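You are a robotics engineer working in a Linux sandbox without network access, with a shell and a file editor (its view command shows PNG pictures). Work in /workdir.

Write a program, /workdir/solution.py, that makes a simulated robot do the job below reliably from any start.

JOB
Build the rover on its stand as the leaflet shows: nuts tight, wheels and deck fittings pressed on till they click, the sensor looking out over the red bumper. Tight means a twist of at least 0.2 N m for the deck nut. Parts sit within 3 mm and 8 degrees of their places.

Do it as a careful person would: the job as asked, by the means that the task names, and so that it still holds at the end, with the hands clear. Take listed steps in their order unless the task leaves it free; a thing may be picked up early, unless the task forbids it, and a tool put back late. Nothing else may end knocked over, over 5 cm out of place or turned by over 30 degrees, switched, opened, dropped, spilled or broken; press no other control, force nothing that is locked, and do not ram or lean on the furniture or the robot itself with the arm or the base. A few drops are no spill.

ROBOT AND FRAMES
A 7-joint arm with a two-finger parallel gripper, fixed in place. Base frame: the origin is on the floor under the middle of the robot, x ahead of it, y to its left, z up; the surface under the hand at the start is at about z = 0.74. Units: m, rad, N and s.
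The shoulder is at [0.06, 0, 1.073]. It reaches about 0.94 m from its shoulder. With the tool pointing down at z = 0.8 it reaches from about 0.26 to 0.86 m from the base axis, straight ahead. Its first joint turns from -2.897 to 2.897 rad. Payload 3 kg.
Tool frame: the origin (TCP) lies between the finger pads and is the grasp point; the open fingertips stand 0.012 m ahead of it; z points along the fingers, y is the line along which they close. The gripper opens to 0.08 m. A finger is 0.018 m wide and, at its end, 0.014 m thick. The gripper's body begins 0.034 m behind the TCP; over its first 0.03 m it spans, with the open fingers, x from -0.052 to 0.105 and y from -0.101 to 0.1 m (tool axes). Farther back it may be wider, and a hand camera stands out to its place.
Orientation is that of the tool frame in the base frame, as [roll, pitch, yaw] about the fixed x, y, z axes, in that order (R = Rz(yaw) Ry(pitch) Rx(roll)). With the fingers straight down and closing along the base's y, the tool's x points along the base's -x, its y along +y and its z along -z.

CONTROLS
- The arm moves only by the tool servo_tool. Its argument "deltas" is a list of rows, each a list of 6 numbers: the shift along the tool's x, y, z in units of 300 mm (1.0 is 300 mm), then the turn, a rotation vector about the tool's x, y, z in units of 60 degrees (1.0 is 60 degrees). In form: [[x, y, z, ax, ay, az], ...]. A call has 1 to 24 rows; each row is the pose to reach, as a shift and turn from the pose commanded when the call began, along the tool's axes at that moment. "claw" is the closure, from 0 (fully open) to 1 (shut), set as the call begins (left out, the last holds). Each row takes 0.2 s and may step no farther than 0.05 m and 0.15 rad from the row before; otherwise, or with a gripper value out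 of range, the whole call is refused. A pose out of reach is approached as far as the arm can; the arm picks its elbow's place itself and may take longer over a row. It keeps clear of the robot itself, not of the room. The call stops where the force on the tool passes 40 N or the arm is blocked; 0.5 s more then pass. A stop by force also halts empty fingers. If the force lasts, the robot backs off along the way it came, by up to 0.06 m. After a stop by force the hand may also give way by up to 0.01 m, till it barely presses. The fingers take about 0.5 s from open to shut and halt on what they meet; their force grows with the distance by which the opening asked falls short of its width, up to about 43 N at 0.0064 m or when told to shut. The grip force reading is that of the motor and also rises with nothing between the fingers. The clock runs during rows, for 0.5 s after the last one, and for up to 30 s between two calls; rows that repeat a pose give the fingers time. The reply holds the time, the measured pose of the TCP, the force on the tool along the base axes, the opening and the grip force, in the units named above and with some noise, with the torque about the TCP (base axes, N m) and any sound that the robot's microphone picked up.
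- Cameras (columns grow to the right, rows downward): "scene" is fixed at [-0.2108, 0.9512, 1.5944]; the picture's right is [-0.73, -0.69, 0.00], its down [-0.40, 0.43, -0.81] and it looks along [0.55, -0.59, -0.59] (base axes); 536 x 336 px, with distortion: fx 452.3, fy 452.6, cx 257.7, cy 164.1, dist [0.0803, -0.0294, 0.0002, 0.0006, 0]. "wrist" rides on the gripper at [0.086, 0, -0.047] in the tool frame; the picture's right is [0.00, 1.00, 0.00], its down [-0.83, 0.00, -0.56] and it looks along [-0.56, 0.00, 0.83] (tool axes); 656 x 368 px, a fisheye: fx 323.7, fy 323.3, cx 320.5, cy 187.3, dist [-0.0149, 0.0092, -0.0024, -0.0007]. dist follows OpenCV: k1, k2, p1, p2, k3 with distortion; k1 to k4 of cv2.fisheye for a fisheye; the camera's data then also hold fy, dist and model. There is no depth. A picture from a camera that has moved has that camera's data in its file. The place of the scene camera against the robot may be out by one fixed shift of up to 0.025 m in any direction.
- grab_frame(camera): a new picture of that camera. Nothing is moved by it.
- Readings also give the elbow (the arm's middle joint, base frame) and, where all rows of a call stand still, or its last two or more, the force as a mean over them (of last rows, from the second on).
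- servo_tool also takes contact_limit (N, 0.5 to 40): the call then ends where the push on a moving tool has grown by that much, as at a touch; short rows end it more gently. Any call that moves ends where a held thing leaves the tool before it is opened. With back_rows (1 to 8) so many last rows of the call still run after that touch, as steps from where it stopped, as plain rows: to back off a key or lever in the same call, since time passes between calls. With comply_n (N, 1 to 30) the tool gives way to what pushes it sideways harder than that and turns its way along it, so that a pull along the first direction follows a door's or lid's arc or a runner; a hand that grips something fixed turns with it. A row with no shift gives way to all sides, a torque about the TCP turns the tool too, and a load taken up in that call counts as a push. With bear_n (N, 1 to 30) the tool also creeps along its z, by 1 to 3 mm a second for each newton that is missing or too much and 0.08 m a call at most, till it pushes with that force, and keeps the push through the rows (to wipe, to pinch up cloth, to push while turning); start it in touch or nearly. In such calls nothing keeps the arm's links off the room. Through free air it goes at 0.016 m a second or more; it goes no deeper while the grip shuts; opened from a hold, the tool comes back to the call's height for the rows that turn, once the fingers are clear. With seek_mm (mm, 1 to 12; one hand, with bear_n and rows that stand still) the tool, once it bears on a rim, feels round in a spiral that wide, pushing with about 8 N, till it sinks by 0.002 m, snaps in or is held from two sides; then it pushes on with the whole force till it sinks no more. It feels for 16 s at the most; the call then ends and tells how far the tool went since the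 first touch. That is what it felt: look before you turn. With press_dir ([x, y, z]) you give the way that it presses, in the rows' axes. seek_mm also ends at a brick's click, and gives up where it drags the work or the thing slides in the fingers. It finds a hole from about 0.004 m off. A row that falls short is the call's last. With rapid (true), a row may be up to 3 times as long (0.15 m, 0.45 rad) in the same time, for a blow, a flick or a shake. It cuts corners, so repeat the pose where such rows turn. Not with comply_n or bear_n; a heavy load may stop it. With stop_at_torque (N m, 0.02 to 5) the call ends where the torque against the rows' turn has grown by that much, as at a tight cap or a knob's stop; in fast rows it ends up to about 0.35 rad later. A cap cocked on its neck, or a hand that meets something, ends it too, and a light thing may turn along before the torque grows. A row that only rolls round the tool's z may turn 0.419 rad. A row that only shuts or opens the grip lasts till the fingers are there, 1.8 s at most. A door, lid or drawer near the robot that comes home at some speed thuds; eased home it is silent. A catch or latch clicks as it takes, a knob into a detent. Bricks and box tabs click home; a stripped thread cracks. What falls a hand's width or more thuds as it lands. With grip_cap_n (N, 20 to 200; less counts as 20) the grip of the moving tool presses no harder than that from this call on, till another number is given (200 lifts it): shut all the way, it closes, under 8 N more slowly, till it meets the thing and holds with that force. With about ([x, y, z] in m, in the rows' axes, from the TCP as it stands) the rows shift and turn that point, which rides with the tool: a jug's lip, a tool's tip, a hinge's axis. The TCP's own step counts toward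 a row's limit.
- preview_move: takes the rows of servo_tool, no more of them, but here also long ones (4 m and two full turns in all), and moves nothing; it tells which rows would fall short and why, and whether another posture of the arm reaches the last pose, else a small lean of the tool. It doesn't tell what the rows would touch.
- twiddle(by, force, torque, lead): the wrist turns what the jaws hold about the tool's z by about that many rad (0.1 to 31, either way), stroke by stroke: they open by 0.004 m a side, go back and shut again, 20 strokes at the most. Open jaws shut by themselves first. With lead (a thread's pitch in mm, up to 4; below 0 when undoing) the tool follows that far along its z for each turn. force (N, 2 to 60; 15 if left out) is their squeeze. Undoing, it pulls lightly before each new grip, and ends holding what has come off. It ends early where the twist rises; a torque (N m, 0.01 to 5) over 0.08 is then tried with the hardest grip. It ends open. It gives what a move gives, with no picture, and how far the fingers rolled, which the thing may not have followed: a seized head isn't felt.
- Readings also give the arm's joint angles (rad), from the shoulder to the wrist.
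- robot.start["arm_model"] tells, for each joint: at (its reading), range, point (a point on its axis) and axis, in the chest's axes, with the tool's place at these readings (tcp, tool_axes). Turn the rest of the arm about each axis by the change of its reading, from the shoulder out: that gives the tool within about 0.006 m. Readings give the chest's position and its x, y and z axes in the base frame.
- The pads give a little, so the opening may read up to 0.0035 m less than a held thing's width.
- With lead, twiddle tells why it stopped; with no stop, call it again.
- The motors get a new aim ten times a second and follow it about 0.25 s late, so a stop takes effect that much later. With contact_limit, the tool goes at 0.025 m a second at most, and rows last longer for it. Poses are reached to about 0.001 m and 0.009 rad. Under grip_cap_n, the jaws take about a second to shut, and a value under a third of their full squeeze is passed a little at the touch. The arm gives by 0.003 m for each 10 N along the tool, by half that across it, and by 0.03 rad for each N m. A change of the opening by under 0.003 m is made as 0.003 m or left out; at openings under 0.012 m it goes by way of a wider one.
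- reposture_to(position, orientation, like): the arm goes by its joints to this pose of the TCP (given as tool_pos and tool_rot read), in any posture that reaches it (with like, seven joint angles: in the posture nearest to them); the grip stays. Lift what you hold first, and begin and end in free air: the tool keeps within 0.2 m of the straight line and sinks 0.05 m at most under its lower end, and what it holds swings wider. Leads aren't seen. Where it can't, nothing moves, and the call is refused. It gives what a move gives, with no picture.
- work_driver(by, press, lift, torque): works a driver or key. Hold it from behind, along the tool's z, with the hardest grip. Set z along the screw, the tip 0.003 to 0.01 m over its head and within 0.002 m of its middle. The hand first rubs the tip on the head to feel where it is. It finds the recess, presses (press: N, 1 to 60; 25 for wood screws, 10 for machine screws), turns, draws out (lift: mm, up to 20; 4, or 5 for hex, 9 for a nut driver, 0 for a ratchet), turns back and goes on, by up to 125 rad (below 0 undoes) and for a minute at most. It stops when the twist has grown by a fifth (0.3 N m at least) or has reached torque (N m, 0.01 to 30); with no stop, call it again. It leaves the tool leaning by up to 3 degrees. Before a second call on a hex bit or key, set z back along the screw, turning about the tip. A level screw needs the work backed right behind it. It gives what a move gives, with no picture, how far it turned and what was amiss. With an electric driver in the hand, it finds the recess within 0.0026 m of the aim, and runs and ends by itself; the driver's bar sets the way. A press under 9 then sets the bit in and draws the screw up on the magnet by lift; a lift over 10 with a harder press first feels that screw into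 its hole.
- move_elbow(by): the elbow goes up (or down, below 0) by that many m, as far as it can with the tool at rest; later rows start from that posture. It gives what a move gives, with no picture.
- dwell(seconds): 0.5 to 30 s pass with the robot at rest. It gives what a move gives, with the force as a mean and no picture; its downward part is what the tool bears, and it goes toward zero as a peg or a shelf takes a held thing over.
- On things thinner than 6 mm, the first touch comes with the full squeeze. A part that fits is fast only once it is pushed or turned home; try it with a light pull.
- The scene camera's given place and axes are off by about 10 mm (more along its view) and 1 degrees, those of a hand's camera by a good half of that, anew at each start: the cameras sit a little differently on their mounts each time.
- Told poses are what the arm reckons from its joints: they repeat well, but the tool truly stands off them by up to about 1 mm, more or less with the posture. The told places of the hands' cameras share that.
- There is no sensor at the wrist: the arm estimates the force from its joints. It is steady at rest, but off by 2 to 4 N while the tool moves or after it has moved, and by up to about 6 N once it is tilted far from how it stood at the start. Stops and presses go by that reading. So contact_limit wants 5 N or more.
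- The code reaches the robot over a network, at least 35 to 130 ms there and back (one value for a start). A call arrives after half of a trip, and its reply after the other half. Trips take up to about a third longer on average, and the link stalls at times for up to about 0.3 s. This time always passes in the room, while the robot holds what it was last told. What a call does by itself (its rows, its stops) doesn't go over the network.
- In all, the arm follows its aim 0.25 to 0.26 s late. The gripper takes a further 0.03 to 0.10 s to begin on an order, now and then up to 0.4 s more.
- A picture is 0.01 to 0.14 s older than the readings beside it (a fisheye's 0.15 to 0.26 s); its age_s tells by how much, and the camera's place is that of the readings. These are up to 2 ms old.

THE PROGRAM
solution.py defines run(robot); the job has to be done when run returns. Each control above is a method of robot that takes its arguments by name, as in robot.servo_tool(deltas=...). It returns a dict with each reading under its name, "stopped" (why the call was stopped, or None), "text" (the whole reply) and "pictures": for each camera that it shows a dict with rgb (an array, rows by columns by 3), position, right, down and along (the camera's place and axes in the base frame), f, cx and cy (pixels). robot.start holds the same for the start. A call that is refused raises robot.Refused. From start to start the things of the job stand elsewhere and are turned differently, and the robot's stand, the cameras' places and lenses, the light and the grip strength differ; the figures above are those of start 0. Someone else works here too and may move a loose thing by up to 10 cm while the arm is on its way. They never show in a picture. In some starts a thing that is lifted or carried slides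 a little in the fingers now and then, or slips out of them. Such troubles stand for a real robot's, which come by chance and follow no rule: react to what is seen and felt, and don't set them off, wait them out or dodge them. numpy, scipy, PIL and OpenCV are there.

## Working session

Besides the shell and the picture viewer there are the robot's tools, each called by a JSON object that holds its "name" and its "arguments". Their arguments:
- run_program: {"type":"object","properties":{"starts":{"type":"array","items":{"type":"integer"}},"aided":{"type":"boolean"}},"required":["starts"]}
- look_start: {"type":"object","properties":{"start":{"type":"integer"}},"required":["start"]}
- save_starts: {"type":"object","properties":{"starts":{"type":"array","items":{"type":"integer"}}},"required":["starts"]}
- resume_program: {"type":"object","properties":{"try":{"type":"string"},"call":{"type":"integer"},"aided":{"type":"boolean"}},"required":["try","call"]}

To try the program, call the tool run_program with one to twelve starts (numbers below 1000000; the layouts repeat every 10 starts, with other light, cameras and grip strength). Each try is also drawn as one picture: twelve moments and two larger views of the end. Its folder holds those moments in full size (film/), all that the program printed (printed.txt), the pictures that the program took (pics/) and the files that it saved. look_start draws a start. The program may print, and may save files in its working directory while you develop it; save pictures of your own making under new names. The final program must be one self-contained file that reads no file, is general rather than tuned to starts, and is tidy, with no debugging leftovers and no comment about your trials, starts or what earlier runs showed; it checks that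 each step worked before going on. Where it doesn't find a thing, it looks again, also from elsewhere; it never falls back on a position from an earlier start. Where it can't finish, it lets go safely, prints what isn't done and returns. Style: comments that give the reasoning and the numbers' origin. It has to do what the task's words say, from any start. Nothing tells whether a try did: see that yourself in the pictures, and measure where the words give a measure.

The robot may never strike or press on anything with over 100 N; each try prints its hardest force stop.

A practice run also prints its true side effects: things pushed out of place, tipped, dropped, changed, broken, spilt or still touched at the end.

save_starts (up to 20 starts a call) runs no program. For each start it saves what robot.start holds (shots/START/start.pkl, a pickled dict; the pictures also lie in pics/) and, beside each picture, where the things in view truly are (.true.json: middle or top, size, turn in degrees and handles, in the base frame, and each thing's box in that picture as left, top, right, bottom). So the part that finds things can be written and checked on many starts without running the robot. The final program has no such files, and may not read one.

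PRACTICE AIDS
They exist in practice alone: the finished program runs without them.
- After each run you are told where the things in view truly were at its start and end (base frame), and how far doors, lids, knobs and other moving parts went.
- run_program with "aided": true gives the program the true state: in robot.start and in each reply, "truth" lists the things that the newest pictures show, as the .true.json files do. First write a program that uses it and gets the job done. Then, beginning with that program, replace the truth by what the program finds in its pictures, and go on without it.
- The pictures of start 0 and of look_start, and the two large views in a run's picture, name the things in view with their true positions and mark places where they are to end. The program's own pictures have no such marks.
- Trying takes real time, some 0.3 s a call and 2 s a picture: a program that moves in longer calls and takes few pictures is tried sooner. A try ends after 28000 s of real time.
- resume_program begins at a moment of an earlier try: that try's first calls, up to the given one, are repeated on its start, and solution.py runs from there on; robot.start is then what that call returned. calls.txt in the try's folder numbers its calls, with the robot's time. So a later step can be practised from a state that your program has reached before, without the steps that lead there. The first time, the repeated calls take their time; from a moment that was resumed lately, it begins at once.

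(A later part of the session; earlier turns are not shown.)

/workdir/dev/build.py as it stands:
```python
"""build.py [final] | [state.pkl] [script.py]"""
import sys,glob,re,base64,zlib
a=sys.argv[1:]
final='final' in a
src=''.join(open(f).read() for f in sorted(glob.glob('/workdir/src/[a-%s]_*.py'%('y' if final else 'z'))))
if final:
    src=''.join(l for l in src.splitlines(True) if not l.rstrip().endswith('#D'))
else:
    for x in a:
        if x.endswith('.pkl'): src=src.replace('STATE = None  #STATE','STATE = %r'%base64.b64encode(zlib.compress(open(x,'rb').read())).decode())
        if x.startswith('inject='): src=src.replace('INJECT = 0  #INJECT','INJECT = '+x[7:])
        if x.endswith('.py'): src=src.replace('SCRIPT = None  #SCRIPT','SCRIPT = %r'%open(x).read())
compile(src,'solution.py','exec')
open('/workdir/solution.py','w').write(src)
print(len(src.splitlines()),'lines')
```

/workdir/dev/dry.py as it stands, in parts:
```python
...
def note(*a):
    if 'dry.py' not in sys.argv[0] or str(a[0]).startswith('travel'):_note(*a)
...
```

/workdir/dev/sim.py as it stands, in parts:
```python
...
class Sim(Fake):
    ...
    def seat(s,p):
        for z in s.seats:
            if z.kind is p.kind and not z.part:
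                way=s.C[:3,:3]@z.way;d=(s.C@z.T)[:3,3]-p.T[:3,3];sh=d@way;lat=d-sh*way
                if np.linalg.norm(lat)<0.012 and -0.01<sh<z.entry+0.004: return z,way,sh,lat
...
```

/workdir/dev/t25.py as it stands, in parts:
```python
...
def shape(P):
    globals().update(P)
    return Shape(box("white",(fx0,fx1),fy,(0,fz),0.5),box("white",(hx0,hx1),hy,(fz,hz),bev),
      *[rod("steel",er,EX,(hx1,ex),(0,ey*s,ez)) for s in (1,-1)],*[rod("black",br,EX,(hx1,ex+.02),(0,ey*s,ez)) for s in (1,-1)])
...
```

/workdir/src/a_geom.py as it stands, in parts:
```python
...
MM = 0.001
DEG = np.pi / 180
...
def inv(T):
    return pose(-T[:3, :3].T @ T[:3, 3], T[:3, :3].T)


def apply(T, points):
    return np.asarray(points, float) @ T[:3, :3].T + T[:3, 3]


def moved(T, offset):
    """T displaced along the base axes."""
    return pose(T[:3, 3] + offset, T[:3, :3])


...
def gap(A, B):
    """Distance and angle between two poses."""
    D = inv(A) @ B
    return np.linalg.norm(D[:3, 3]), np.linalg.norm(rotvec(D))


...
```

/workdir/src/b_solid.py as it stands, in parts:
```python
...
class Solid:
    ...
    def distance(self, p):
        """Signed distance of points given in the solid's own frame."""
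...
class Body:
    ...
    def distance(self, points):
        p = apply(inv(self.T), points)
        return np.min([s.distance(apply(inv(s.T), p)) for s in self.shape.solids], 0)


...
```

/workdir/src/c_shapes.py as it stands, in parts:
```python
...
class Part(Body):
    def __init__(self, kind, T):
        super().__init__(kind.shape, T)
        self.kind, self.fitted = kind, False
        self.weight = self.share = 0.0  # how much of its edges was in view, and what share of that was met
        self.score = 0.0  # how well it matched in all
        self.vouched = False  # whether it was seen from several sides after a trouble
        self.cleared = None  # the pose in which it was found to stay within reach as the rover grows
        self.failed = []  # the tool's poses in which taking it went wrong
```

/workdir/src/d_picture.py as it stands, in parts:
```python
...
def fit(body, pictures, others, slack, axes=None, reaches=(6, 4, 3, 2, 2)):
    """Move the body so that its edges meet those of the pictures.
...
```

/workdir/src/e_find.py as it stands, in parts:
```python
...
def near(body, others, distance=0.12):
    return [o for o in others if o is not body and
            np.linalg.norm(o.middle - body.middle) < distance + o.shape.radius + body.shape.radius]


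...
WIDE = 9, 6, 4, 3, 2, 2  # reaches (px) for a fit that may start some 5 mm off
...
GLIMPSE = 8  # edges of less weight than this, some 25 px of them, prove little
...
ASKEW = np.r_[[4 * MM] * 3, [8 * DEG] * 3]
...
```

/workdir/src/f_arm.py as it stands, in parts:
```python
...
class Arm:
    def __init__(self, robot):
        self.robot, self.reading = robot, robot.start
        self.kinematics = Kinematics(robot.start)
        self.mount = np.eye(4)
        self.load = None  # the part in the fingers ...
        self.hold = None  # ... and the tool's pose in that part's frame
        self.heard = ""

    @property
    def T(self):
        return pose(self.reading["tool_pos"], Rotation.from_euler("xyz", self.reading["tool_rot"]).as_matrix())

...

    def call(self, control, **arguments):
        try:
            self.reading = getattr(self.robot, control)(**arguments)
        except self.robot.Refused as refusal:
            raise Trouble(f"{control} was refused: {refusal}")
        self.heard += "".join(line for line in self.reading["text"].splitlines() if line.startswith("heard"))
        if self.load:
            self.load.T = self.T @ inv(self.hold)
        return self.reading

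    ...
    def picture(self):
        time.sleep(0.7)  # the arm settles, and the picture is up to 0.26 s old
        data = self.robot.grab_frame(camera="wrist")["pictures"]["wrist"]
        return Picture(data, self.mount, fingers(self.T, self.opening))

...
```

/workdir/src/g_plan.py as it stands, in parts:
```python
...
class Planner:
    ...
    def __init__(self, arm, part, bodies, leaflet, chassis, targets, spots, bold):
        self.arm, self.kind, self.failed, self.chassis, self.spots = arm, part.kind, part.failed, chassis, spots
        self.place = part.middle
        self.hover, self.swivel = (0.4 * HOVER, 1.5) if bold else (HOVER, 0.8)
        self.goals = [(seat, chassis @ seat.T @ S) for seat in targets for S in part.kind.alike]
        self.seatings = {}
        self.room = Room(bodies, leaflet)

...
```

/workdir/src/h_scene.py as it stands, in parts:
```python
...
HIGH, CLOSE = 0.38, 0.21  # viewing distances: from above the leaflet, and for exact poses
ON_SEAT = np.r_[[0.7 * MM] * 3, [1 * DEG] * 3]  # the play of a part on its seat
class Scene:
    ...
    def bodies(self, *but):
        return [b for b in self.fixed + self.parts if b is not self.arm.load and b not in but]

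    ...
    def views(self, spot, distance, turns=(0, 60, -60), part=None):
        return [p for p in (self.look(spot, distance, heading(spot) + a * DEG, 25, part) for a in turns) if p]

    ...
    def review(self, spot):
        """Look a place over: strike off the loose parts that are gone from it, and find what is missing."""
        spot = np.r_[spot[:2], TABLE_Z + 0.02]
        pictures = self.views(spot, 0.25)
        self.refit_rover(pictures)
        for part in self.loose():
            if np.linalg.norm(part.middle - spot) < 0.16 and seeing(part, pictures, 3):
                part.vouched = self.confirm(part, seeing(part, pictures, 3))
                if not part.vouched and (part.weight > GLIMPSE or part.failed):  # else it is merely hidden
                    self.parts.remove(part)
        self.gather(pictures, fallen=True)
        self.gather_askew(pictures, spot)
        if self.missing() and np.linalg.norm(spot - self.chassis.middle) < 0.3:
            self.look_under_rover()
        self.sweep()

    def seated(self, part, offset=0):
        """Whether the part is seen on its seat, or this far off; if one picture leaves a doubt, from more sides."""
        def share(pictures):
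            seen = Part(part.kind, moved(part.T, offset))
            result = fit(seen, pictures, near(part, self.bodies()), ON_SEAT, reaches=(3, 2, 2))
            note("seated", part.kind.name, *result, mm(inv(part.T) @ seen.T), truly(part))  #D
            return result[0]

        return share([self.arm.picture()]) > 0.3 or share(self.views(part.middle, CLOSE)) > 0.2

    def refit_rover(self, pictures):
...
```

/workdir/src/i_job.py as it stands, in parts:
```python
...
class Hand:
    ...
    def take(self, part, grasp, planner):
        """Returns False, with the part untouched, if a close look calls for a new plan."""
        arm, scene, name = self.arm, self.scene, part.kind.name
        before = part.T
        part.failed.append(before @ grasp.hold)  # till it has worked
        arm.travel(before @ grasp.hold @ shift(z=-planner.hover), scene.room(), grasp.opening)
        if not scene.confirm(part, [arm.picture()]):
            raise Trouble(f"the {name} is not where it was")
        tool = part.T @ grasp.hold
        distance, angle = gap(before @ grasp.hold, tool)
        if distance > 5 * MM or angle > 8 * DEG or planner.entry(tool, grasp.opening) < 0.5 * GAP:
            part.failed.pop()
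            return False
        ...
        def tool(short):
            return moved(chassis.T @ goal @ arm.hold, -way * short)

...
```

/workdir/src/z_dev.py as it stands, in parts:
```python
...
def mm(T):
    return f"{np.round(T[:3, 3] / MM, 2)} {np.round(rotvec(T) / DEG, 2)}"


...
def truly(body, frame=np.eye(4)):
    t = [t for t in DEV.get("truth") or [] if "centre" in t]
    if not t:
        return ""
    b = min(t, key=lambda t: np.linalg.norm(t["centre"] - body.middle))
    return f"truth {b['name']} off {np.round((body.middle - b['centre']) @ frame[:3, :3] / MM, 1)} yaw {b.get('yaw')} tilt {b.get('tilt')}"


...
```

View /workdir/v/a.png

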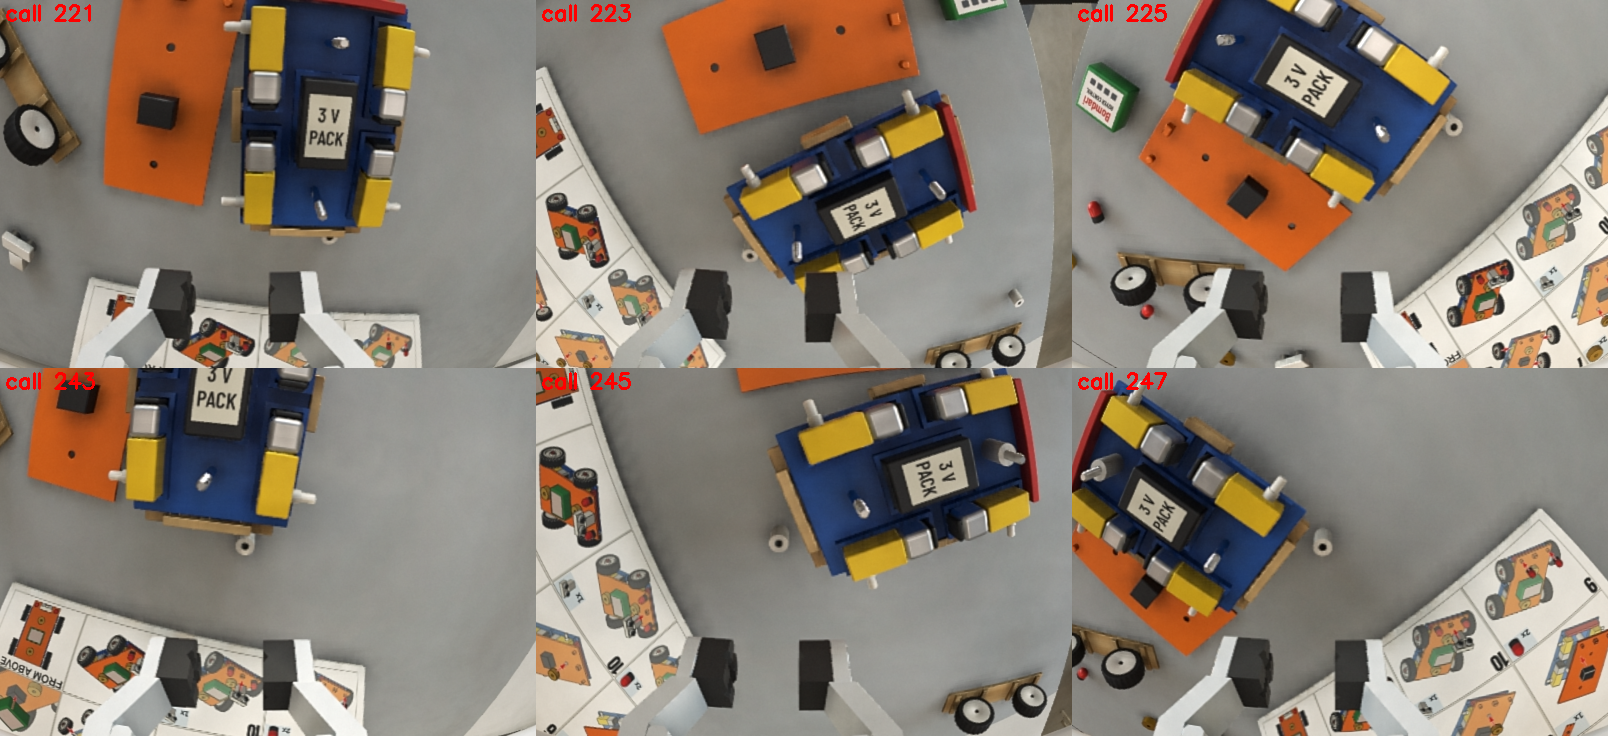

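```bash
cd /workdir && python3 - <<'EOF'
def sub(fn,a,b):
    s=open(fn).read(); assert s.count(a)==1,(fn,a,s.count(a)); open(fn,'w').write(s.replace(a,b))
sub('src/h_scene.py','''        def share(pictures):
            seen = Part(part.kind, moved(part.T, offset))
            result = fit(seen, pictures, near(part, self.bodies()), ON_SEAT, reaches=(3, 2, 2))
            note("seated", part.kind.name, *result, mm(inv(part.T) @ seen.T), truly(part))  #D
            return result[0]

        return share([self.arm.picture()]) > 0.3 or share(self.views(part.middle, CLOSE)) > 0.2
''','''        def sits(pictures, least):
            seen, free = Part(part.kind, moved(part.T, offset)), Part(part.kind, part.T)
            others = near(part, self.bodies())
            share, _ = fit(seen, pictures, others, ON_SEAT, reaches=(3, 2, 2))
            note("seated", part.kind.name, share, _, mm(inv(part.T) @ seen.T), truly(part))  #D
            # With one end up on a wall, a long part still meets many of its edges, but more if the fit may tilt it.
            askew = part.kind.name in ("power pack", "motor", "deck") and \\
                fit(free, pictures, others, ASKEW, reaches=WIDE)[0] > share + 0.1 and free.off(part.T) > 3.5 * MM
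            note("ASKEW", free.off(part.T) / MM) if askew else 0  #D
            return share > least and not askew

        return sits([self.arm.picture()], 0.3) or sits(self.views(part.middle, CLOSE), 0.2)
''')
sub('src/c_shapes.py','''        self.failed = []  # the tool's poses in which taking it went wrong
''','''
    def off(self, T):
        """How far its farthest point is from where it would be at T."""
        return np.linalg.norm(self.points - apply(T, self.shape.points), axis=1).max()
''')
sub('src/f_arm.py','''        self.heard = ""

''','''        self.heard = ""
        self.failed = []  # the tool's poses in which taking a part went wrong

''')
sub('src/g_plan.py','''        self.arm, self.kind, self.failed, self.chassis, self.spots = arm, part.kind, part.failed, chassis, spots
''','''        self.arm, self.kind, self.chassis, self.spots = arm, part.kind, chassis, spots
        self.failed = arm.failed_at(part)
''')
sub('src/f_arm.py','''    def call(self, control''','''    def failed_at(self, part):
        return [tool for tool in self.failed if part.distance(tool[None, :3, 3])[0] < 0.012]

    def call(self, control''')
sub('src/h_scene.py','''(part.weight > GLIMPSE or part.failed):  # else it is merely hidden''','''(part.weight > GLIMPSE or self.arm.failed_at(part)):  # else it is just hidden''')
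s=open('src/i_job.py').read().replace('part.failed.','arm.failed.'); open('src/i_job.py','w').write(s)
sub('src/j_job.py','''            if np.linalg.norm(offset - short * seat.way) < 2.5 * MM and gap(home, part.T)[1] < 12 * DEG and \\
                    -3 * MM < short < (seat.entry - MM if seat.clicks else seat.loose + 2.5 * MM):
''','''            if part.kind.fold and not seat.clicks and part.off(home) > 3 * MM:
                continue  # it is caught on its pocket's wall or the like, and has to come off again
            if np.linalg.norm(offset - short * seat.way) < 2.5 * MM and gap(home, part.T)[1] < 12 * DEG and \\
                    -3 * MM < short < (seat.entry - MM if seat.clicks else seat.loose + 2.5 * MM):
''')
EOF
sed -n 1,164p src/z_dev.py | grep -n "failed" ; grep -n "failed" dev/*.py | cut -c1-160; sed -n 130,208p src/b_solid.py; cat dev/dry.py | head -70
```

```text
    half = np.array([radius, radius, np.ptp(span) / 2]) * MM
    return Solid("rod", colour, frame(axis, np.roll(axis, 1), middle), half, bevel * MM)


def ball(colour, radius, at):
    return Solid("ball", colour, pose(np.array(at) * MM), [radius * MM] * 3)


class Shape:
    def __init__(self, *solids):
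        self.solids = solids
        self.points = np.vstack([apply(s.T, s.skin(3.5 * MM if s.radius < 0.15 else 10 * MM)) for s in solids])
        low, high = self.points.min(0), self.points.max(0)
        self.middle = (low + high) / 2
        self.radius = np.linalg.norm(self.points - self.middle, axis=1).max()
        self.step = np.clip(self.radius / 20, 1.2 * MM, 3 * MM)
        self.edges = [s.edges(self.step) for s in solids]

    def outline(self, eye):
        """Edge points that face the eye: sharp corner, rounded place, tangent, solid's number."""
        rows = []
        for i, (solid, edges) in enumerate(zip(self.solids, self.edges)):
            e = apply(inv(solid.T), eye)
            p, n1, n2 = np.split(edges, 3, 1)
            f1, f2 = (n1 * (e - p)).sum(1, keepdims=True), (n2 * (e - p)).sum(1, keepdims=True)
            # On a rounded edge the outline lies where the normal is square to the view.
            m = unit(np.where(f1 * f2 < 0, n1 * np.abs(f2) + n2 * np.abs(f1), n1 + n2))
            keep = np.maximum(f1, f2)[:, 0] > 0
            limb, along = solid.limb(e, self.step)
            sharp = np.vstack([p[keep], limb])
            true = np.vstack([(p + solid.bevel * (m - n1 - n2))[keep], limb])
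            along = np.vstack([np.cross(n1, n2)[keep], along]) @ solid.T[:3, :3].T
            rows.append(np.c_[apply(solid.T, sharp), apply(solid.T, true), along, np.full(len(sharp), i)])
        rows = np.vstack(rows)
        return rows[:, 0:3], rows[:, 3:6], rows[:, 6:9], rows[:, 9].astype(int)


class Body:
    """A shape at a pose in the base frame."""

    def __init__(self, shape, T):
        self.shape, self.T = shape, T

    @property
    def middle(self):
        return apply(self.T, self.shape.middle)

    @property
    def points(self):
        return apply(self.T, self.shape.points)

    def distance(self, points):
        p = apply(inv(self.T), points)
        return np.min([s.distance(apply(inv(s.T), p)) for s in self.shape.solids], 0)


def cast(bodies, eye, rays):
    """First hit of each ray: depth, colour, normal, and the numbers of the body and its solid."""
    n = len(rays)
    depth = np.where(rays[:, 2] < 0, (TABLE_Z - 0.005 - eye[2]) / np.minimum(rays[:, 2], -1e-6), 9.0)
    colour, normal, owner = np.zeros(n, int), np.tile(EZ, (n, 1)), np.full((n, 2), -1)

    def passing(middle, radius):
        v = middle - eye
        return np.flatnonzero(rays @ v > np.sqrt(max(v @ v - radius ** 2, 0)) - 1e-9 - (v @ v < radius ** 2))

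    for b, body in enumerate(bodies):
        if not len(passing(body.middle, body.shape.radius)):
            continue
        for s, solid in enumerate(body.shape.solids):
            T = body.T @ solid.T
            i = passing(T[:3, 3], solid.radius)
            if len(i):
                t, face = solid.hit((eye - T[:3, 3]) @ T[:3, :3], rays[i] @ T[:3, :3])
                first = t < depth[i]
                i = i[first]
                depth[i], colour[i], owner[i] = t[first], solid.colour, (b, s)
                normal[i] = face[first] @ T[:3, :3].T
    return depth, colour, normal, owner
"""planner + travel dry run. args: layouts (0-9 real, >=10 synthetic)"""
exec(open('dev/lib.py').read())
W={k%10:v for k,v in pickle.load(open('dev/worlds.pkl','rb')).items()}
START=pickle.load(open('shots/0/start.pkl','rb'))
def cradles(parts): return [Body(CRADLE,pose([*p.T[:2,3],TABLE_Z])@rot_z(heading(p.T[:,2])+np.pi/2)) for p in parts if p.kind.name=='wheel']
def world(n):
    if n<10:
        C,lf,ps=W[n];return C,lf,[Part(KINDS[k],T) for k,T in ps]
    rng=np.random.default_rng(n);C,lf,_=W[n%10];U=rng.uniform
    parts=[];fixed=[Body(CHASSIS,C),Body(STAND,C),Body(LEAFLET,lf)];h=heading(C[:,0])
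    def far(T,k):
        m=apply(T,KINDS[k].shape.middle);return np.hypot(m[0]-0.06,m[1])>0.875 or np.hypot(m[0],m[1])<0.35
    def at(k,x,y,yaw,rest=0): return pose([*apply(C,[x,y,0])[:2],0])@rot_z(h+yaw*DEG)@KINDS[k].laid[rest]
    def ok(ps,g=0.02):
        for p in ps:
            P=apply(p.T,p.shape.points)
            if far(p.T,p.kind.name) or min(b.distance(P).min() for b in fixed[1:]+parts)<g or fixed[0].distance(P).min()<0.004: return False
            x,y,_=apply(inv(C),p.middle)
            if abs(x)<0.105 and abs(y)<0.063: return False
        return True
    def add(f,g=0.02):
        for _ in range(2000):
            ps=f()
            if ok(ps,g): parts.extend(ps);fixed.extend(cradles(ps));return
        raise Exception('layout')
    add(lambda:[Part(KINDS['deck'],at('deck',U(-.07,.05),U(.108,.22),rng.choice([0,0,0,90,-90])+U(-11,11)))])
    def pair(s):
        x,y,a=U(-.1,.1),s*U(.27,.4),U(-32,32);f=rng.choice([0,180])
        return [Part(KINDS['wheel'],at('wheel',x+d*np.cos(a*DEG),y+d*np.sin(a*DEG),a+f)) for d in (-.05,.05)]
    add(lambda:pair(1));add(lambda:pair(-1))
    for i in range(4): add(lambda:[Part(KINDS['motor'],at('motor',U(-.11,.17),U(-.3,0),U(-35,35)+180*(i%2),i//2))],0.012)
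    for k,y in (('power pack',(-.46,0)),('spacer',(-.44,0)),('spacer',(-.44,0)),('control unit',(-.08,.45)),('nut',(-.12,.45)),('nut',(-.12,.45)),('beacon',(-.15,.46)),('beacon',(-.15,.46)),('sensor',(0,.4))):
        add(lambda:[Part(KINDS[k],at(k,U(-.22,.2),U(*y),U(0,360)))])
    return C,lf,parts
class Fake:
    class Refused(Exception): pass
    def __init__(s):
        s.start=dict(START);s.kin=Kinematics(START);s.q=np.array(START['joint angles']);s.T=Arm(s).T;s.t=0;s.w=0.08;s.trace=[]
    def servo_tool(s,deltas,claw=None,**k):
        o=s.T;last=np.zeros(6);text=''
        if not 0<len(deltas)<=24: raise s.Refused('rows')
        for d in deltas:
            d=np.array(d)*np.r_[[.3]*3,[60*DEG]*3];a,b=gap(twist(last),twist(d));last=d
            if a>0.05 or b>0.15: raise s.Refused(f'step {a} {b}')
            q=s.q.copy();q[2]*=0.9
            q,ok=s.kin.solve([o@twist(d)],q,0.0);s.q=q[0];s.t+=0.2
            if not ok[0]: s.T=s.kin.forward(q)[0][0];text='out of reach';print('      fake miss',mm(inv(s.T)@o@twist(d)),s.q);break
            s.T=o@twist(d);s.trace.append(s.T)
        if claw is not None: s.w=0.08*(1-claw)
        s.t+=0.6
        return {'tool_pos':s.T[:3,3],'tool_rot':Rotation.from_matrix(s.T[:3,:3]).as_euler('xyz'),'joint angles':s.q,'grip_width':s.w,'stopped':None,'text':text,'force':[0,0,0]}
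class DryHand(Hand):
    def go(s,goal,*a):
        arm=s.arm;r=arm.robot;t=r.t;r.trace=[];c=time.process_time()
        arm.travel(goal,s.scene.room(),*a);s.job.cpu=max(s.job.cpu,time.process_time()-c)
        if arm.load:
            z=[apply(T@inv(arm.hold),arm.load.shape.points)[:,2].min()-TABLE_Z for T in r.trace]
            s.job.Z+=z;return f't{r.t-t:.1f} z {np.round(np.array(z[::2])*1000).astype(int).tolist()}'
    def take(s,part,g,planner):
        arm=s.arm;s.job.n+=1
        if s.job.n>60: raise Exception('loop')
        s.job.msg=f"{part.kind.name} at {np.round(apply(inv(s.scene.chassis.T),part.middle)[:2]*1000)} r{np.hypot(*part.middle[:2]):.2f} lean {lean(part.T@g.hold)/DEG:.0f} op+{(g.opening-g.width)*1000:.0f} w{g.width*1000:.0f} cost {g.cost:.1f}"
        tool=part.T@g.hold
        s.go(tool@shift(z=-planner.hover),g.opening)
        assert arm.line(tool),'descent'
        arm.grip(g.width);arm.load,arm.hold=part,g.hold
        assert arm.rows([moved(tool,e) for e in g.exit]),'exit'
        return True
    def put(s,T):
        arm=s.arm;m=s.go(moved(T@arm.hold,0.033*EZ));assert arm.line(T@arm.hold),'put'
```

```bash
cd /workdir && sed -n 70,140p dev/dry.py; cut -c1-200 v/syn1.txt v/syn2.txt; pgrep -af dry.py
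```

```text
        arm=s.arm;m=s.go(moved(T@arm.hold,0.033*EZ));assert arm.line(T@arm.hold),'put'
        s.job.say('MOVE',s.job.msg,'->',np.round(apply(inv(s.scene.chassis.T),T[:3,3])[:2]*1000),f'lean {lean(T@arm.hold)/DEG:.0f}',m)
        arm.load.T=T;arm.load=None;assert arm.line(arm.T@shift(z=-HOVER)),'back'
    def install(s,seat,goal):
        arm=s.arm;C=s.scene.chassis.T;tool=C@goal@arm.hold;part=arm.load
        m=s.go(moved(tool,-C[:3,:3]@seat.way*(seat.entry+0.025)));assert arm.line(tool),'seat'
        if VERB>1:s.job.say('fit',s.job.msg,f'lean {lean(tool)/DEG:.0f}',m)
        arm.load=None;part.T,part.fitted,seat.part=C@goal,True,part;assert arm.line(arm.T@shift(z=-HOVER)),'back'
class Dry(Job):
    def __init__(s,r):
        Job.__init__(s,r);s.hand=DryHand(s.arm,s.scene);s.hand.job=s;s.Z=[];s.cpu=0
    def say(s,*a):
        if VERB:print('   ',*a,f'[{time.process_time()-s.t0:.0f}]',flush=True)
_note=note
def note(*a):
    if 'dry.py' not in sys.argv[0] or str(a[0]).startswith('travel'):_note(*a)
import os;VERB=int(os.environ.get('V',1))
def make(n,cls=Dry,robot=None):
    C,lf,parts=world(n);job=cls(robot or Fake());sc=job.scene;job.n=0;job.t0=time.process_time();job.msg=''
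    sc.chassis=Part(ROVER,C);sc.leaflet=Body(LEAFLET,lf);sc.fixed=[sc.chassis,Body(STAND,C)]+cradles(parts);sc.parts=parts
    sc.table=cv2.convexHull(np.vstack([apply(b.T,b.shape.points)[:,:2] for b in sc.bodies()]).astype(np.float32))
    return job
def dry(n):
    job=make(n);sc=job.scene;bad=0
    if VERB:print('layout',n)
    for step in job.steps:
        try:
            while not all(z.part for z in step): job.advance(step[0].kind)
        except (Trouble,AssertionError) as e:
            bad+=1;k=step[0].kind
            print('  FAIL',n,e,[(np.round(apply(inv(sc.chassis.T),p.middle)[:2]*1000),round(float(np.hypot(p.middle[0]-0.06,p.middle[1])),2)) for p in sc.loose(k)] if 'no way to take' in str(e) else job.msg+' '+traceback.format_exc().split('\n')[-8 if isinstance(e,Trouble) else -4].strip(),flush=True)
            job.arm.load=None;job.arm.robot.__init__();job.arm.reading=job.arm.robot.start
            for p,z in zip(sc.loose(k),[z for z in step if not z.part]):p.T=sc.chassis.T@z.T;p.fitted=True;z.part=p
    print('done',n,'bad',bad,'takes',job.n,'simt',round(job.arm.robot.t),'cpu',round(time.process_time()-job.t0),'maxtravelcpu',round(job.cpu,1),'carry rows',len(job.Z),'z pct',np.round(np.percentile(job.Z,[25,50,75,95,100])*1000),flush=True)
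if __name__=='__main__' and 'dry.py' in sys.argv[0]:
    for a in sys.argv[1:]: dry(int(a))
done 200 bad 0 takes 27 simt 377 cpu 52 maxtravelcpu 2.3 carry rows 459 z pct [ 36.  48.  89. 125. 130.]
done 201 bad 0 takes 27 simt 345 cpu 51 maxtravelcpu 3.2 carry rows 387 z pct [ 35.  41.  99. 126. 126.]
done 202 bad 0 takes 25 simt 345 cpu 43 maxtravelcpu 2.4 carry rows 427 z pct [ 36.  40.  83. 121. 126.]
done 203 bad 0 takes 28 simt 350 cpu 58 maxtravelcpu 1.9 carry rows 365 z pct [ 33.  45.  88. 122. 132.]
done 204 bad 0 takes 24 simt 316 cpu 38 maxtravelcpu 1.7 carry rows 362 z pct [ 33.  41.  85. 119. 126.]
done 205 bad 0 takes 28 simt 365 cpu 49 maxtravelcpu 2.1 carry rows 395 z pct [ 33.  41.  86. 125. 128.]
done 206 bad 0 takes 24 simt 334 cpu 31 maxtravelcpu 1.9 carry rows 391 z pct [ 33.  41.  92. 119. 127.]
done 207 bad 0 takes 29 simt 377 cpu 100 maxtravelcpu 1.1 carry rows 395 z pct [ 33.  41.  83. 118. 132.]
done 208 bad 0 takes 25 simt 349 cpu 44 maxtravelcpu 2.2 carry rows 431 z pct [ 33.  41.  94. 126. 132.]
done 209 bad 0 takes 23 simt 331 cpu 35 maxtravelcpu 2.0 carry rows 403 z pct [ 36.  41.  85. 126. 127.]
done 210 bad 0 takes 28 simt 383 cpu 80 maxtravelcpu 4.0 carry rows 434 z pct [ 36.  52.  95. 126. 130.]
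done 211 bad 0 takes 29 simt 368 cpu 70 maxtravelcpu 3.1 carry rows 394 z pct [ 33.  41.  85. 124. 126.]
      fake miss [10.3  13.03 -0.47] [-0.95  3.22  4.4 ] [ 0.076  1.214  1.055  1.381  2.862 -0.576 -2.267]
[0 t0 c668] travel: fell short 0
      fake miss [ 9.73 15.94  2.04] [-0.02  4.15  4.74] [ 0.028  1.423  1.21   0.991  2.862 -0.576 -2.173]
[0 t0 c668] travel: fell short 0.92
      fake miss [0.18 5.5  2.62] [0.55 1.24 0.94] [ 0.113  1.447  1.318  0.745  2.862 -0.576 -2.12 ]
[0 t0 c669] travel: fell short 0.98
      fake miss [-1.25  2.28  2.9 ] [0.45 0.25 0.  ] [ 0.283  1.335  1.333  0.483  2.684 -0.53  -1.894]
[0 t0 c669] travel: fell short 1.08
  FAIL 212 the arm finds no way to get there sensor at [-137.   32.] r0.69 lean 50 op+11 w22 cost 7.3 ~~~~^^^^^^^^^^^^^^^^^^^^^^^^^^^^^^^^^^^^^^^^
done 212 bad 1 takes 24 simt 312 cpu 61 maxtravelcpu 2.8 carry rows 416 z pct [ 37.  49. 103. 126. 147.]
done 213 bad 0 takes 25 simt 353 cpu 52 maxtravelcpu 3.0 carry rows 453 z pct [ 35.  40.  83. 121. 132.]
done 214 bad 0 takes 29 simt 411 cpu 73 maxtravelcpu 3.3 carry rows 470 z pct [ 33.  37.  80. 119. 126.]
done 215 bad 0 takes 23 simt 326 cpu 47 maxtravelcpu 3.7 carry rows 416 z pct [ 35.  44. 103. 126. 127.]
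done 216 bad 0 takes 25 simt 354 cpu 115 maxtravelcpu 2.3 carry rows 400 z pct [ 35.  37.  85. 126. 132.]
done 217 bad 0 takes 27 simt 351 cpu 70 maxtravelcpu 3.6 carry rows 408 z pct [ 33.  41.  85. 119. 126.]
done 218 bad 0 takes 29 simt 388 cpu 85 maxtravelcpu 2.4 carry rows 472 z pct [ 33.  39.  74. 118. 132.]
done 219 bad 0 takes 29 simt 375 cpu 55 maxtravelcpu 2.4 carry rows 409 z pct [ 33.  37.  82. 119. 126.]
done 220 bad 0 takes 24 simt 350 cpu 57 maxtravelcpu 3.0 carry rows 433 z pct [ 33.  38.  85. 124. 127.]
done 221 bad 0 takes 26 simt 347 cpu 69 maxtravelcpu 4.8 carry rows 412 z pct [ 36.  64. 102. 126. 126.]
      fake miss [-0.42  0.79  1.96] [ 0.48  0.39 -0.09] [ 1.228 -0.026 -0.272  2.872  0.518  0.085 -3.648]
[0 t0 c1350] travel: fell short 0
[0 t0 c1350] travel: no way 0.92
      fake miss [ 0.14 -0.31 10.65] [-0.88  0.2  -0.09] [ 2.862 -0.239 -2.015  2.959 -0.244 -0.169 -3.648]
[0 t0 c1351] travel: fell short 0.98
      fake miss [ 0.26 -0.28 11.65] [-0.96  0.2  -0.09] [ 2.862 -0.247 -2.017  2.96  -0.247 -0.158 -3.648]
[0 t0 c1352] travel: fell short 1.08
  FAIL 222 the arm finds no way to get there sensor at [130.   3.] r0.43 lean 20 op+11 w56 cost 13.7 ~~~~^^^^^^^^^^^^^^^^^^^^^^^^^^^^^^^^^^^^^^^^
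      fake miss [-0.42  0.79  1.96] [ 0.48  0.39 -0.09] [ 1.228 -0.026 -0.272  2.872  0.518  0.085 -3.648]
[0 t0 c1355] travel: fell short 0
[0 t0 c1356] travel: no way 0.92
      fake miss [ 0.14 -0.31 10.65] [-0.88  0.2  -0.09] [ 2.862 -0.239 -2.015  2.959 -0.244 -0.169 -3.648]
[0 t0 c1357] travel: fell short 0.98
      fake miss [ 0.26 -0.28 11.65] [-0.96  0.2  -0.09] [ 2.862 -0.247 -2.017  2.96  -0.247 -0.158 -3.648]
[0 t0 c1358] travel: fell short 1.08
  FAIL 222 the arm finds no way to get there sensor at [130.   3.] r0.43 lean 20 op+11 w56 cost 13.7 ~~~~^^^^^^^^^^^^^^^^^^^^^^^^^^^^^^^^^^^^^^^^
      fake miss [-0.42  0.79  1.96] [ 0.48  0.39 -0.09] [ 1.228 -0.026 -0.272  2.872  0.518  0.085 -3.648]
[0 t0 c1361] travel: fell short 0
[0 t0 c1362] travel: no way 0.92
      fake miss [ 0.14 -0.31 10.65] [-0.88  0.2  -0.09] [ 2.862 -0.239 -2.015  2.959 -0.244 -0.169 -3.648]
[0 t0 c1363] travel: fell short 0.98
      fake miss [ 0.26 -0.28 11.65] [-0.96  0.2  -0.09] [ 2.862 -0.247 -2.017  2.96  -0.247 -0.158 -3.648]
[0 t0 c1364] travel: fell short 1.08
  FAIL 222 the arm finds no way to get there sensor at [130.   3.] r0.43 lean 20 op+11 w56 cost 13.7 ~~~~^^^^^^^^^^^^^^^^^^^^^^^^^^^^^^^^^^^^^^^^
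      fake miss [-0.42  0.79  1.96] [ 0.48  0.39 -0.09] [ 1.228 -0.026 -0.272  2.872  0.518  0.085 -3.648]
[0 t0 c1367] travel: fell short 0
[0 t0 c1368] travel: no way 0.92
      fake miss [ 0.14 -0.31 10.65] [-0.88  0.2  -0.09] [ 2.862 -0.239 -2.015  2.959 -0.244 -0.169 -3.648]
[0 t0 c1369] travel: fell short 0.98
      fake miss [ 0.26 -0.28 11.65] [-0.96  0.2  -0.09] [ 2.862 -0.247 -2.017  2.96  -0.247 -0.158 -3.648]
[0 t0 c1370] travel: fell short 1.08
  FAIL 222 the arm finds no way to get there sensor at [130.   3.] r0.43 lean 20 op+11 w56 cost 13.7 ~~~~^^^^^^^^^^^^^^^^^^^^^^^^^^^^^^^^^^^^^^^^
  FAIL 222 there is no way to take a sensor [(array([130.,   3.]), 0.4)]
done 222 bad 5 takes 16 simt 0 cpu 47 maxtravelcpu 1.4 carry rows 225 z pct [ 36.  37.  66. 126. 126.]
done 223 bad 0 takes 27 simt 370 cpu 39 maxtravelcpu 1.0 carry rows 461 z pct [ 36.  41.  83. 120. 127.]
done 224 bad 0 takes 24 simt 310 cpu 36 maxtravelcpu 1.8 carry rows 368 z pct [ 36.  46.  88. 123. 126.]
done 225 bad 0 takes 27 simt 405 cpu 93 maxtravelcpu 1.9 carry rows 486 z pct [ 33.  41.  85. 126. 150.]
done 226 bad 0 takes 24 simt 334 cpu 38 maxtravelcpu 1.8 carry rows 387 z pct [ 33.  47.  85. 124. 126.]
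  FAIL 227 there is no way to take a spacer [(array([-110.,   -9.]), 0.78), (array([-145.,  -16.]), 0.81)]
done 227 bad 1 takes 24 simt 246 cpu 54 maxtravelcpu 2.1 carry rows 381 z pct [ 33.  43.  94. 122. 126.]
done 228 bad 0 takes 26 simt 362 cpu 43 maxtravelcpu 1.7 carry rows 433 z pct [ 33.  48.  85. 126. 128.]
done 229 bad 0 takes 28 simt 394 cpu 50 maxtravelcpu 1.3 carry rows 443 z pct [ 33.  38.  79. 123. 132.]
done 230 bad 0 takes 25 simt 349 cpu 48 maxtravelcpu 2.4 carry rows 409 z pct [ 36.  49.  98. 126. 130.]
  FAIL 231 there is no way to take a nut [(array([-177.,  251.]), 0.86)]
done 231 bad 1 takes 27 simt 192 cpu 54 maxtravelcpu 3.2 carry rows 396 z pct [ 36.  41.  83. 119. 129.]
done 232 bad 0 takes 26 simt 383 cpu 42 maxtravelcpu 2.3 carry rows 464 z pct [ 33.  41.  85. 126. 127.]
done 233 bad 0 takes 28 simt 390 cpu 64 maxtravelcpu 3.5 carry rows 464 z pct [ 35.  41.  85. 125. 126.]
done 234 bad 0 takes 26 simt 390 cpu 45 maxtravelcpu 2.1 carry rows 464 z pct [ 33.  38.  83. 120. 126.]
done 235 bad 0 takes 26 simt 380 cpu 42 maxtravelcpu 1.5 carry rows 462 z pct [ 33.  39.  83. 122. 126.]
done 236 bad 0 takes 28 simt 384 cpu 47 maxtravelcpu 2.8 carry rows 433 z pct [ 33.  42.  83. 125. 126.]
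done 237 bad 0 takes 27 simt 396 cpu 56 maxtravelcpu 2.4 carry rows 490 z pct [ 36.  41.  80. 114. 135.]
done 238 bad 0 takes 30 simt 404 cpu 53 maxtravelcpu 1.6 carry rows 458 z pct [ 33.  40.  82. 119. 130.]
done 239 bad 0 takes 28 simt 394 cpu 50 maxtravelcpu 2.8 carry rows 468 z pct [ 33.  37.  74. 121. 126.]
done 240 bad 0 takes 26 simt 388 cpu 76 maxtravelcpu 3.1 carry rows 501 z pct [ 33.  48.  91. 126. 130.]
done 241 bad 0 takes 26 simt 341 cpu 72 maxtravelcpu 5.2 carry rows 391 z pct [ 37.  54. 103. 126. 128.]
done 242 bad 0 takes 25 simt 350 cpu 59 maxtravelcpu 2.4 carry rows 414 z pct [ 33.  37.  80. 120. 130.]
done 243 bad 0 takes 27 simt 377 cpu 63 maxtravelcpu 2.8 carry rows 431 z pct [ 37.  41.  88. 126. 135.]
done 244 bad 0 takes 26 simt 372 cpu 60 maxtravelcpu 4.2 carry rows 419 z pct [ 37.  38.  83. 125. 126.]
done 245 bad 0 takes 24 simt 362 cpu 41 maxtravelcpu 2.1 carry rows 475 z pct [ 35.  45.  83. 120. 132.]
  FAIL 246 there is no way to take a beacon [(array([ 5., 66.]), 0.56)]
done 246 bad 1 takes 24 simt 31 cpu 57 maxtravelcpu 2.8 carry rows 356 z pct [ 33.  47.  91. 125. 126.]
done 247 bad 0 takes 29 simt 391 cpu 82 maxtravelcpu 2.7 carry rows 449 z pct [ 33.  41.  83. 119. 130.]
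done 248 bad 0 takes 29 simt 422 cpu 96 maxtravelcpu 3.9 carry rows 561 z pct [ 33.  44.  88. 126. 127.]
done 249 bad 0 takes 29 simt 399 cpu 76 maxtravelcpu 3.3 carry rows 436 z pct [ 37.  44.  85. 126. 129.]
done 250 bad 0 takes 28 simt 393 cpu 82 maxtravelcpu 3.4 carry rows 508 z pct [ 33.  48.  98. 122. 130.]
  FAIL 251 there is no way to take a beacon [(array([ 49., -65.]), 0.49)]
done 251 bad 1 takes 22 simt 33 cpu 53 maxtravelcpu 4.3 carry rows 366 z pct [ 34.  40.  90. 126. 127.]
done 252 bad 0 takes 25 simt 350 cpu 46 maxtravelcpu 1.9 carry rows 403 z pct [ 33.  37.  85. 119. 126.]
done 253 bad 0 takes 30 simt 414 cpu 58 maxtravelcpu 2.7 carry rows 482 z pct [ 33.  41.  80. 119. 128.]
done 254 bad 0 takes 25 simt 359 cpu 39 maxtravelcpu 1.8 carry rows 404 z pct [ 33.  47.  85. 125. 129.]
done 255 bad 0 takes 25 simt 365 cpu 39 maxtravelcpu 1.7 carry rows 460 z pct [ 36.  41.  83. 124. 126.]
done 256 bad 0 takes 27 simt 393 cpu 45 maxtravelcpu 1.9 carry rows 475 z pct [ 33.  38.  81. 119. 129.]
done 257 bad 0 takes 28 simt 392 cpu 45 maxtravelcpu 1.3 carry rows 448 z pct [ 33.  39.  83. 119. 132.]
done 258 bad 0 takes 30 simt 400 cpu 60 maxtravelcpu 2.7 carry rows 437 z pct [ 33.  47.  91. 126. 126.]
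done 259 bad 0 takes 27 simt 373 cpu 42 maxtravelcpu 2.2 carry rows 395 z pct [ 34.  43.  84. 123. 128.]
```

```bash
cd /workdir && export OMP_NUM_THREADS=1; python3 dev/build.py final && awk 'length>120{print FILENAME": "FNR": "length}' solution.py; python3 -m pyflakes solution.py 2>/dev/null | head; (V=0 timeout 300 python3 dev/dry.py 8 > v/c1.txt 2>&1 &); sed -n 1,200p dev/sim.py | head -120; cat dev/mc.py | head -60
```

```text
2238 lines
"""logic test on a crude fake world with rendering. args: layout [p_move p_slide p_slip] ; env S=1 runs the survey"""
exec(open('dev/dry.py').read())
class Sim(Fake):
    def __init__(s,n,ps=(0,0,0)):
        Fake.__init__(s);s.C,lf,s.parts=world(n);s.fixed=[Body(CHASSIS,s.C),Body(STAND,s.C),Body(LEAFLET,lf)]+cradles(s.parts)
        s.rng=np.random.default_rng(n+int(os.environ.get('SEED',0)));s.held=None;s.ps=ps;s.seats=[z for st in seats() for z in st];s.turned=0
        s.cam=dict(START['pictures']['wrist']);P=Picture(s.cam);P.T=np.eye(4)
        u,v=np.meshgrid(np.arange(656),np.arange(368));s.rays=P.rays(np.dstack([u,v]).reshape(-1,2))
        s.mount=inv(s.T)@P.told
        s.start['pictures']=dict(scene=s.render(START['pictures']['scene']),wrist=s.grab_frame()['pictures']['wrist'])
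    def render(s,cam,rays=None):
        P=Picture(cam);h,w=cam['rgb'].shape[:2]
        rays=P.rays(np.dstack(np.meshgrid(np.arange(w),np.arange(h))).reshape(-1,2)) if rays is None else rays@P.T[:3,:3].T
        d,c,nm,o=cast(s.fixed+s.parts+fingers(s.T,s.w),P.eye,rays)
        im=(RGB[c]*(0.72+0.28*nm[:,2:])*135).reshape(h,w,3).astype(np.float32)
        return {**cam,'rgb':np.clip(cv2.GaussianBlur(im,(5,5),0.8)+s.rng.normal(0,2,im.shape),0,255).astype(np.uint8)}
    def grab_frame(s,camera=None):
        T=s.T@s.mount;s.cam.update(position=T[:3,3],right=T[:3,0],down=T[:3,1],along=T[:3,2])
        return {'pictures':{'wrist':s.render(s.cam,s.rays)},'truth':[dict(name=p.kind.name,centre=p.middle) for p in s.parts]}
    def reply(s,text='',stopped=None):
        return {'clock':s.t,'tool_pos':s.T[:3,3],'tool_rot':Rotation.from_matrix(s.T[:3,:3]).as_euler('xyz'),'joint angles':s.q,'grip_width':s.w,'stopped':stopped,'text':text,'force':[0,0,0],'wrist_torque':0}
    def dwell(s,seconds): return s.reply()
    def twiddle(s,**k): s.turned+=1;s.w=0.039;return s.reply('torque asked' if s.turned%3==0 else '')
    def seat(s,p):
        for z in s.seats:
            if z.kind is p.kind and not z.part:
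                way=s.C[:3,:3]@z.way;d=(s.C@z.T)[:3,3]-p.T[:3,3];sh=d@way;lat=d-sh*way
                if np.linalg.norm(lat)<0.012 and -0.01<sh<z.entry+0.004: return z,way,sh,lat
    def drop(s,p):
        r=s.seat(p)
        if r and r[2]<r[0].entry-0.002 and np.linalg.norm(r[3])<0.003:
            p.T=min((s.C@r[0].T@S for S in p.kind.alike),key=lambda T:gap(T,p.T)[1]);r[0].part=p;p.fitted=True;return
        R=max((R@S for R in p.kind.rests for S in p.kind.alike),key=lambda R:R[2,:3]@p.T[2,:3])
        M=(p.T[:3,:3]@R[:3,:3].T);p.T=pose([*p.middle[:2],0])@rot_z(np.arctan2(M[1,0]-M[0,1],M[0,0]+M[1,1]))@R
        if p.kind.name=='wheel' and any(np.linalg.norm(c.middle[:2]-p.middle[:2])<0.008 for c in s.fixed[3:]): p.T=moved(p.T,0.005*EZ)
    def scatter(s,p,rests,reach):
        for _ in range(500):
            T=pose([*(p.middle[:2]+s.rng.uniform(-reach,reach,2)),0])@rot_z(s.rng.uniform(0,7))@rests[s.rng.integers(len(rests))];reach*=1.01
            P=apply(T,p.shape.points)
            if min(b.distance(P).min() for b in s.fixed+s.parts if b is not p)>0.012 and 0.36<np.hypot(*T[:2,3])<0.85: p.T=T;return
    def servo_tool(s,deltas,claw=None,contact_limit=None,bear_n=None,seek_mm=None,press_dir=None,stop_at_torque=None):
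        if stop_at_torque: return s.reply('torque grew','x')
        if claw is not None:
            w=0.08*(1-claw)
            if s.held and w>s.w: s.drop(s.held);s.held=None
            elif not s.held:
                for p in s.parts:
                    P=apply(inv(s.T)@p.T,p.shape.points);P=P[(abs(P[:,0])<0.009)&(P[:,2]<0.012)&(P[:,2]>-0.007)&(abs(P[:,1])<s.w/2+0.001)]
                    if len(P) and np.ptp(P[:,1])>w:
                        w=np.ptp(P[:,1])
                        if not p.fitted: p.T=moved(p.T,-s.T[:3,1]*(P[:,1].max()+P[:,1].min())/2);s.held=p;s.rel=inv(s.T)@p.T
                        else: assert p.kind.name=='nut'
            else: w=s.w
            s.w=w
        if bear_n and s.held and (r:=s.seat(s.held)):
            z,way,sh,lat=r
            if np.linalg.norm(lat)<(seek_mm or 1)*MM:
                s.T=moved(s.T,lat+way*(sh-z.loose));s.held.T=s.T@s.rel;return s.reply('heard: snap'*z.clicks,'sank')
            return s.reply()
        o=s.T;last=np.zeros(6)
        if not 0<len(deltas)<=24: raise s.Refused('rows')
        for d in deltas:
            d=np.array(d)*np.r_[[.3]*3,[60*DEG]*3];a,b=gap(twist(last),twist(d));last=d
            if a>0.05 or b>0.15: raise s.Refused(f'step {a} {b}')
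        far=np.linalg.norm(np.array(deltas[-1][:3]))*0.3>0.1
        if far and not s.held and s.rng.random()<s.ps[0]:
            end=(o@twist(d))[:3,3];c=[p for p in s.parts if not p.fitted and p.kind.name!='wheel' and np.linalg.norm(p.middle-end)<0.08]
            if c: print('  ## moved',c[0].kind.name);s.scatter(c[0],[resting(c[0].shape,c[0].T)],0.07)
        for i,d in enumerate(deltas):
            goal=o@twist(np.array(d)*np.r_[[.3]*3,[60*DEG]*3]);T0=s.T;s.t+=0.2
            q=s.q.copy();q[2]*=0.9;q,ok=s.kin.solve([goal],q,0.0);s.q=q[0]
            if not ok[0]: s.T=s.kin.forward(q)[0][0];return s.reply('out of reach')
            for t in np.linspace(0,1,8 if contact_limit else 2)[1:]:
                s.T=blend(T0,goal,t)
                if s.held:
                    p=s.held;p.T=s.T@s.rel
                    if contact_limit and (r:=s.seat(p)):
                        z,way,sh,lat=r;inn=np.linalg.norm(lat)<0.0008
                        if sh<(z.loose if inn else z.entry-0.0005): return s.reply('heard: snap'*int(z.clicks and inn),'touch')
                    elif contact_limit and goal[2,3]<T0[2,3] and apply(p.T,p.shape.points)[:,2].min()<TABLE_Z-0.0005: return s.reply('','touch')
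            if s.held and far and i==len(deltas)//2:
                if s.rng.random()<s.ps[1]: s.rel=shift(s.rng.normal(0,.003),0,s.rng.uniform(0,.003))@rot_y(s.rng.normal(0,.07))@s.rel;print('  ## slid')
                elif s.rng.random()<s.ps[2]:
                    p=s.held;s.held=None;s.w=0;print('  ## slipped',p.kind.name);s.scatter(p,p.kind.rests,0.05);return s.reply('heard: thud; left the tool','left the tool')
            c=Room([b for b in s.fixed+s.parts if b is not s.held],None).clearance(s.T,s.w+0.002)
            if c==0 and not s.turned%3: print('  ## HAND COLLIDES',s.T[:3,3])
        s.t+=0.6
        return s.reply()
time.sleep=lambda t:None
def checkpoint(*a):pass
n=int(sys.argv[1]);sim=Sim(n,[float(a) for a in sys.argv[2:]] or (0,0,0))
class Spy2:
    def __getattr__(s,k):
        f=getattr(sim,k)
        if k!='grab_frame': return f
        def g(**a): r=f();DEV['truth']=r['truth'];DEV['clock']=sim.t;return r
        return g
job=Job(Spy2()) if os.environ.get('S') else make(n,Job,Spy2())
DEV['troubles']=-100
DEV['model']={k:START[k] for k in ("arm_model", "chest position", "chest axes")}
_n2=note
def note(*a):
    _n2(*a)
    if a[0]=='TROUBLE' and 'no way' in str(a[1]):
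        job.hand.grasp=None;pickle.dump(freeze(job),open('v/simfail%d.pkl'%n,'wb'));DEV['nw']=DEV.get('nw',0)+1
        if DEV['nw']>1: print('RESULT stuck');sys.exit()
if not job.scene.chassis: job.scene.survey()
for step in job.steps: job.do(step)
job.stand_clear()
print('RESULT',n,sum(bool(z.part) for z in sim.seats),'of 18')
import sys; SEED,DUR=int(sys.argv[1]),float(sys.argv[2]); sys.argv=['x']
exec(open('dev/dry.py').read())
def stage(n,i):
    job=make(n);sc=job.scene
    for step in job.steps[:i]:
        for z,p in zip(step,sc.loose(step[0].kind)): p.T=sc.chassis.T@z.T;p.fitted=True;z.part=p
    return job
if DUR:
  rng=np.random.default_rng(SEED);t0=time.time();out=[]
  while time.time()-t0<DUR:
    n=int(rng.integers(10));i=int(rng.choice([0,1,1,1,1,2,2,4,4,5,5,5,5,6,7,7,7,8,8]))
    job=stage(n,i);sc=job.scene;kind=job.steps[i][0].kind;part=sc.loose(kind)[0];C=sc.chassis.T
    for _ in range(200):
        r=int(rng.integers(len(kind.fallen)+len(kind.laid)));rest=(kind.rests)[min(r,len(kind.rests)-1)]
        x,y,a=rng.uniform(-.18,.2),rng.uniform(-.17,.17),rng.uniform(0,360)
        T=pose([*apply(C,[x,y,0])[:2],0])@rot_z(heading(C[:,0])+a*DEG)@rest
        P=apply(T,part.shape.points)
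        if min(b.distance(P).min() for b in sc.bodies(part)+[sc.leaflet])>0.001 and not (abs(x)<0.08 and abs(y)<0.04):break
    part.T=T;t=time.time()
    e=job.planner(part).effort(T)
    e2=e if e<np.inf else job.planner(part,[b for b in sc.bodies(part) if b not in sc.loose()]).effort(T)
    out.append((n,i,kind.name,r,x,y,a,e,e2,T,time.time()-t))
    if len(out)%20==0: pickle.dump(out,open(f'v/mc{SEED}.pkl','wb'))
  pickle.dump(out,open(f'v/mc{SEED}.pkl','wb'))
```

```bash
cd /workdir && export OMP_NUM_THREADS=1; S=1 timeout 550 python3 dev/sim.py 8 0.15 0.1 0.1 > v/c2.txt 2>&1; grep -E "mount|RESULT|TROUBLE|ASKEW|Error|##|Trace" v/c2.txt | cut -c1-170; tail -2 v/c1.txt
```

```text
[0 t23 c12] mount [ 0.014 -0.146  0.133] [-0.231  0.05  -0.044] 0.7301 [0.407 0.52  0.794]
  ## slid
  ## slid
  ## slid
  ## slipped wheel
[0 t278 c64] TROUBLE the part slipped out
  ## slid
[0 t522 c107] TROUBLE the beacon does not sit on its seat
[0 t531 c116] TROUBLE there is no way to take a beacon
  ## slid
RESULT 8 18 of 18
done 8 bad 0 takes 26 simt 355 cpu 44 maxtravelcpu 1.6 carry rows 377 z pct [ 33.  41.  85. 120. 135.]
```

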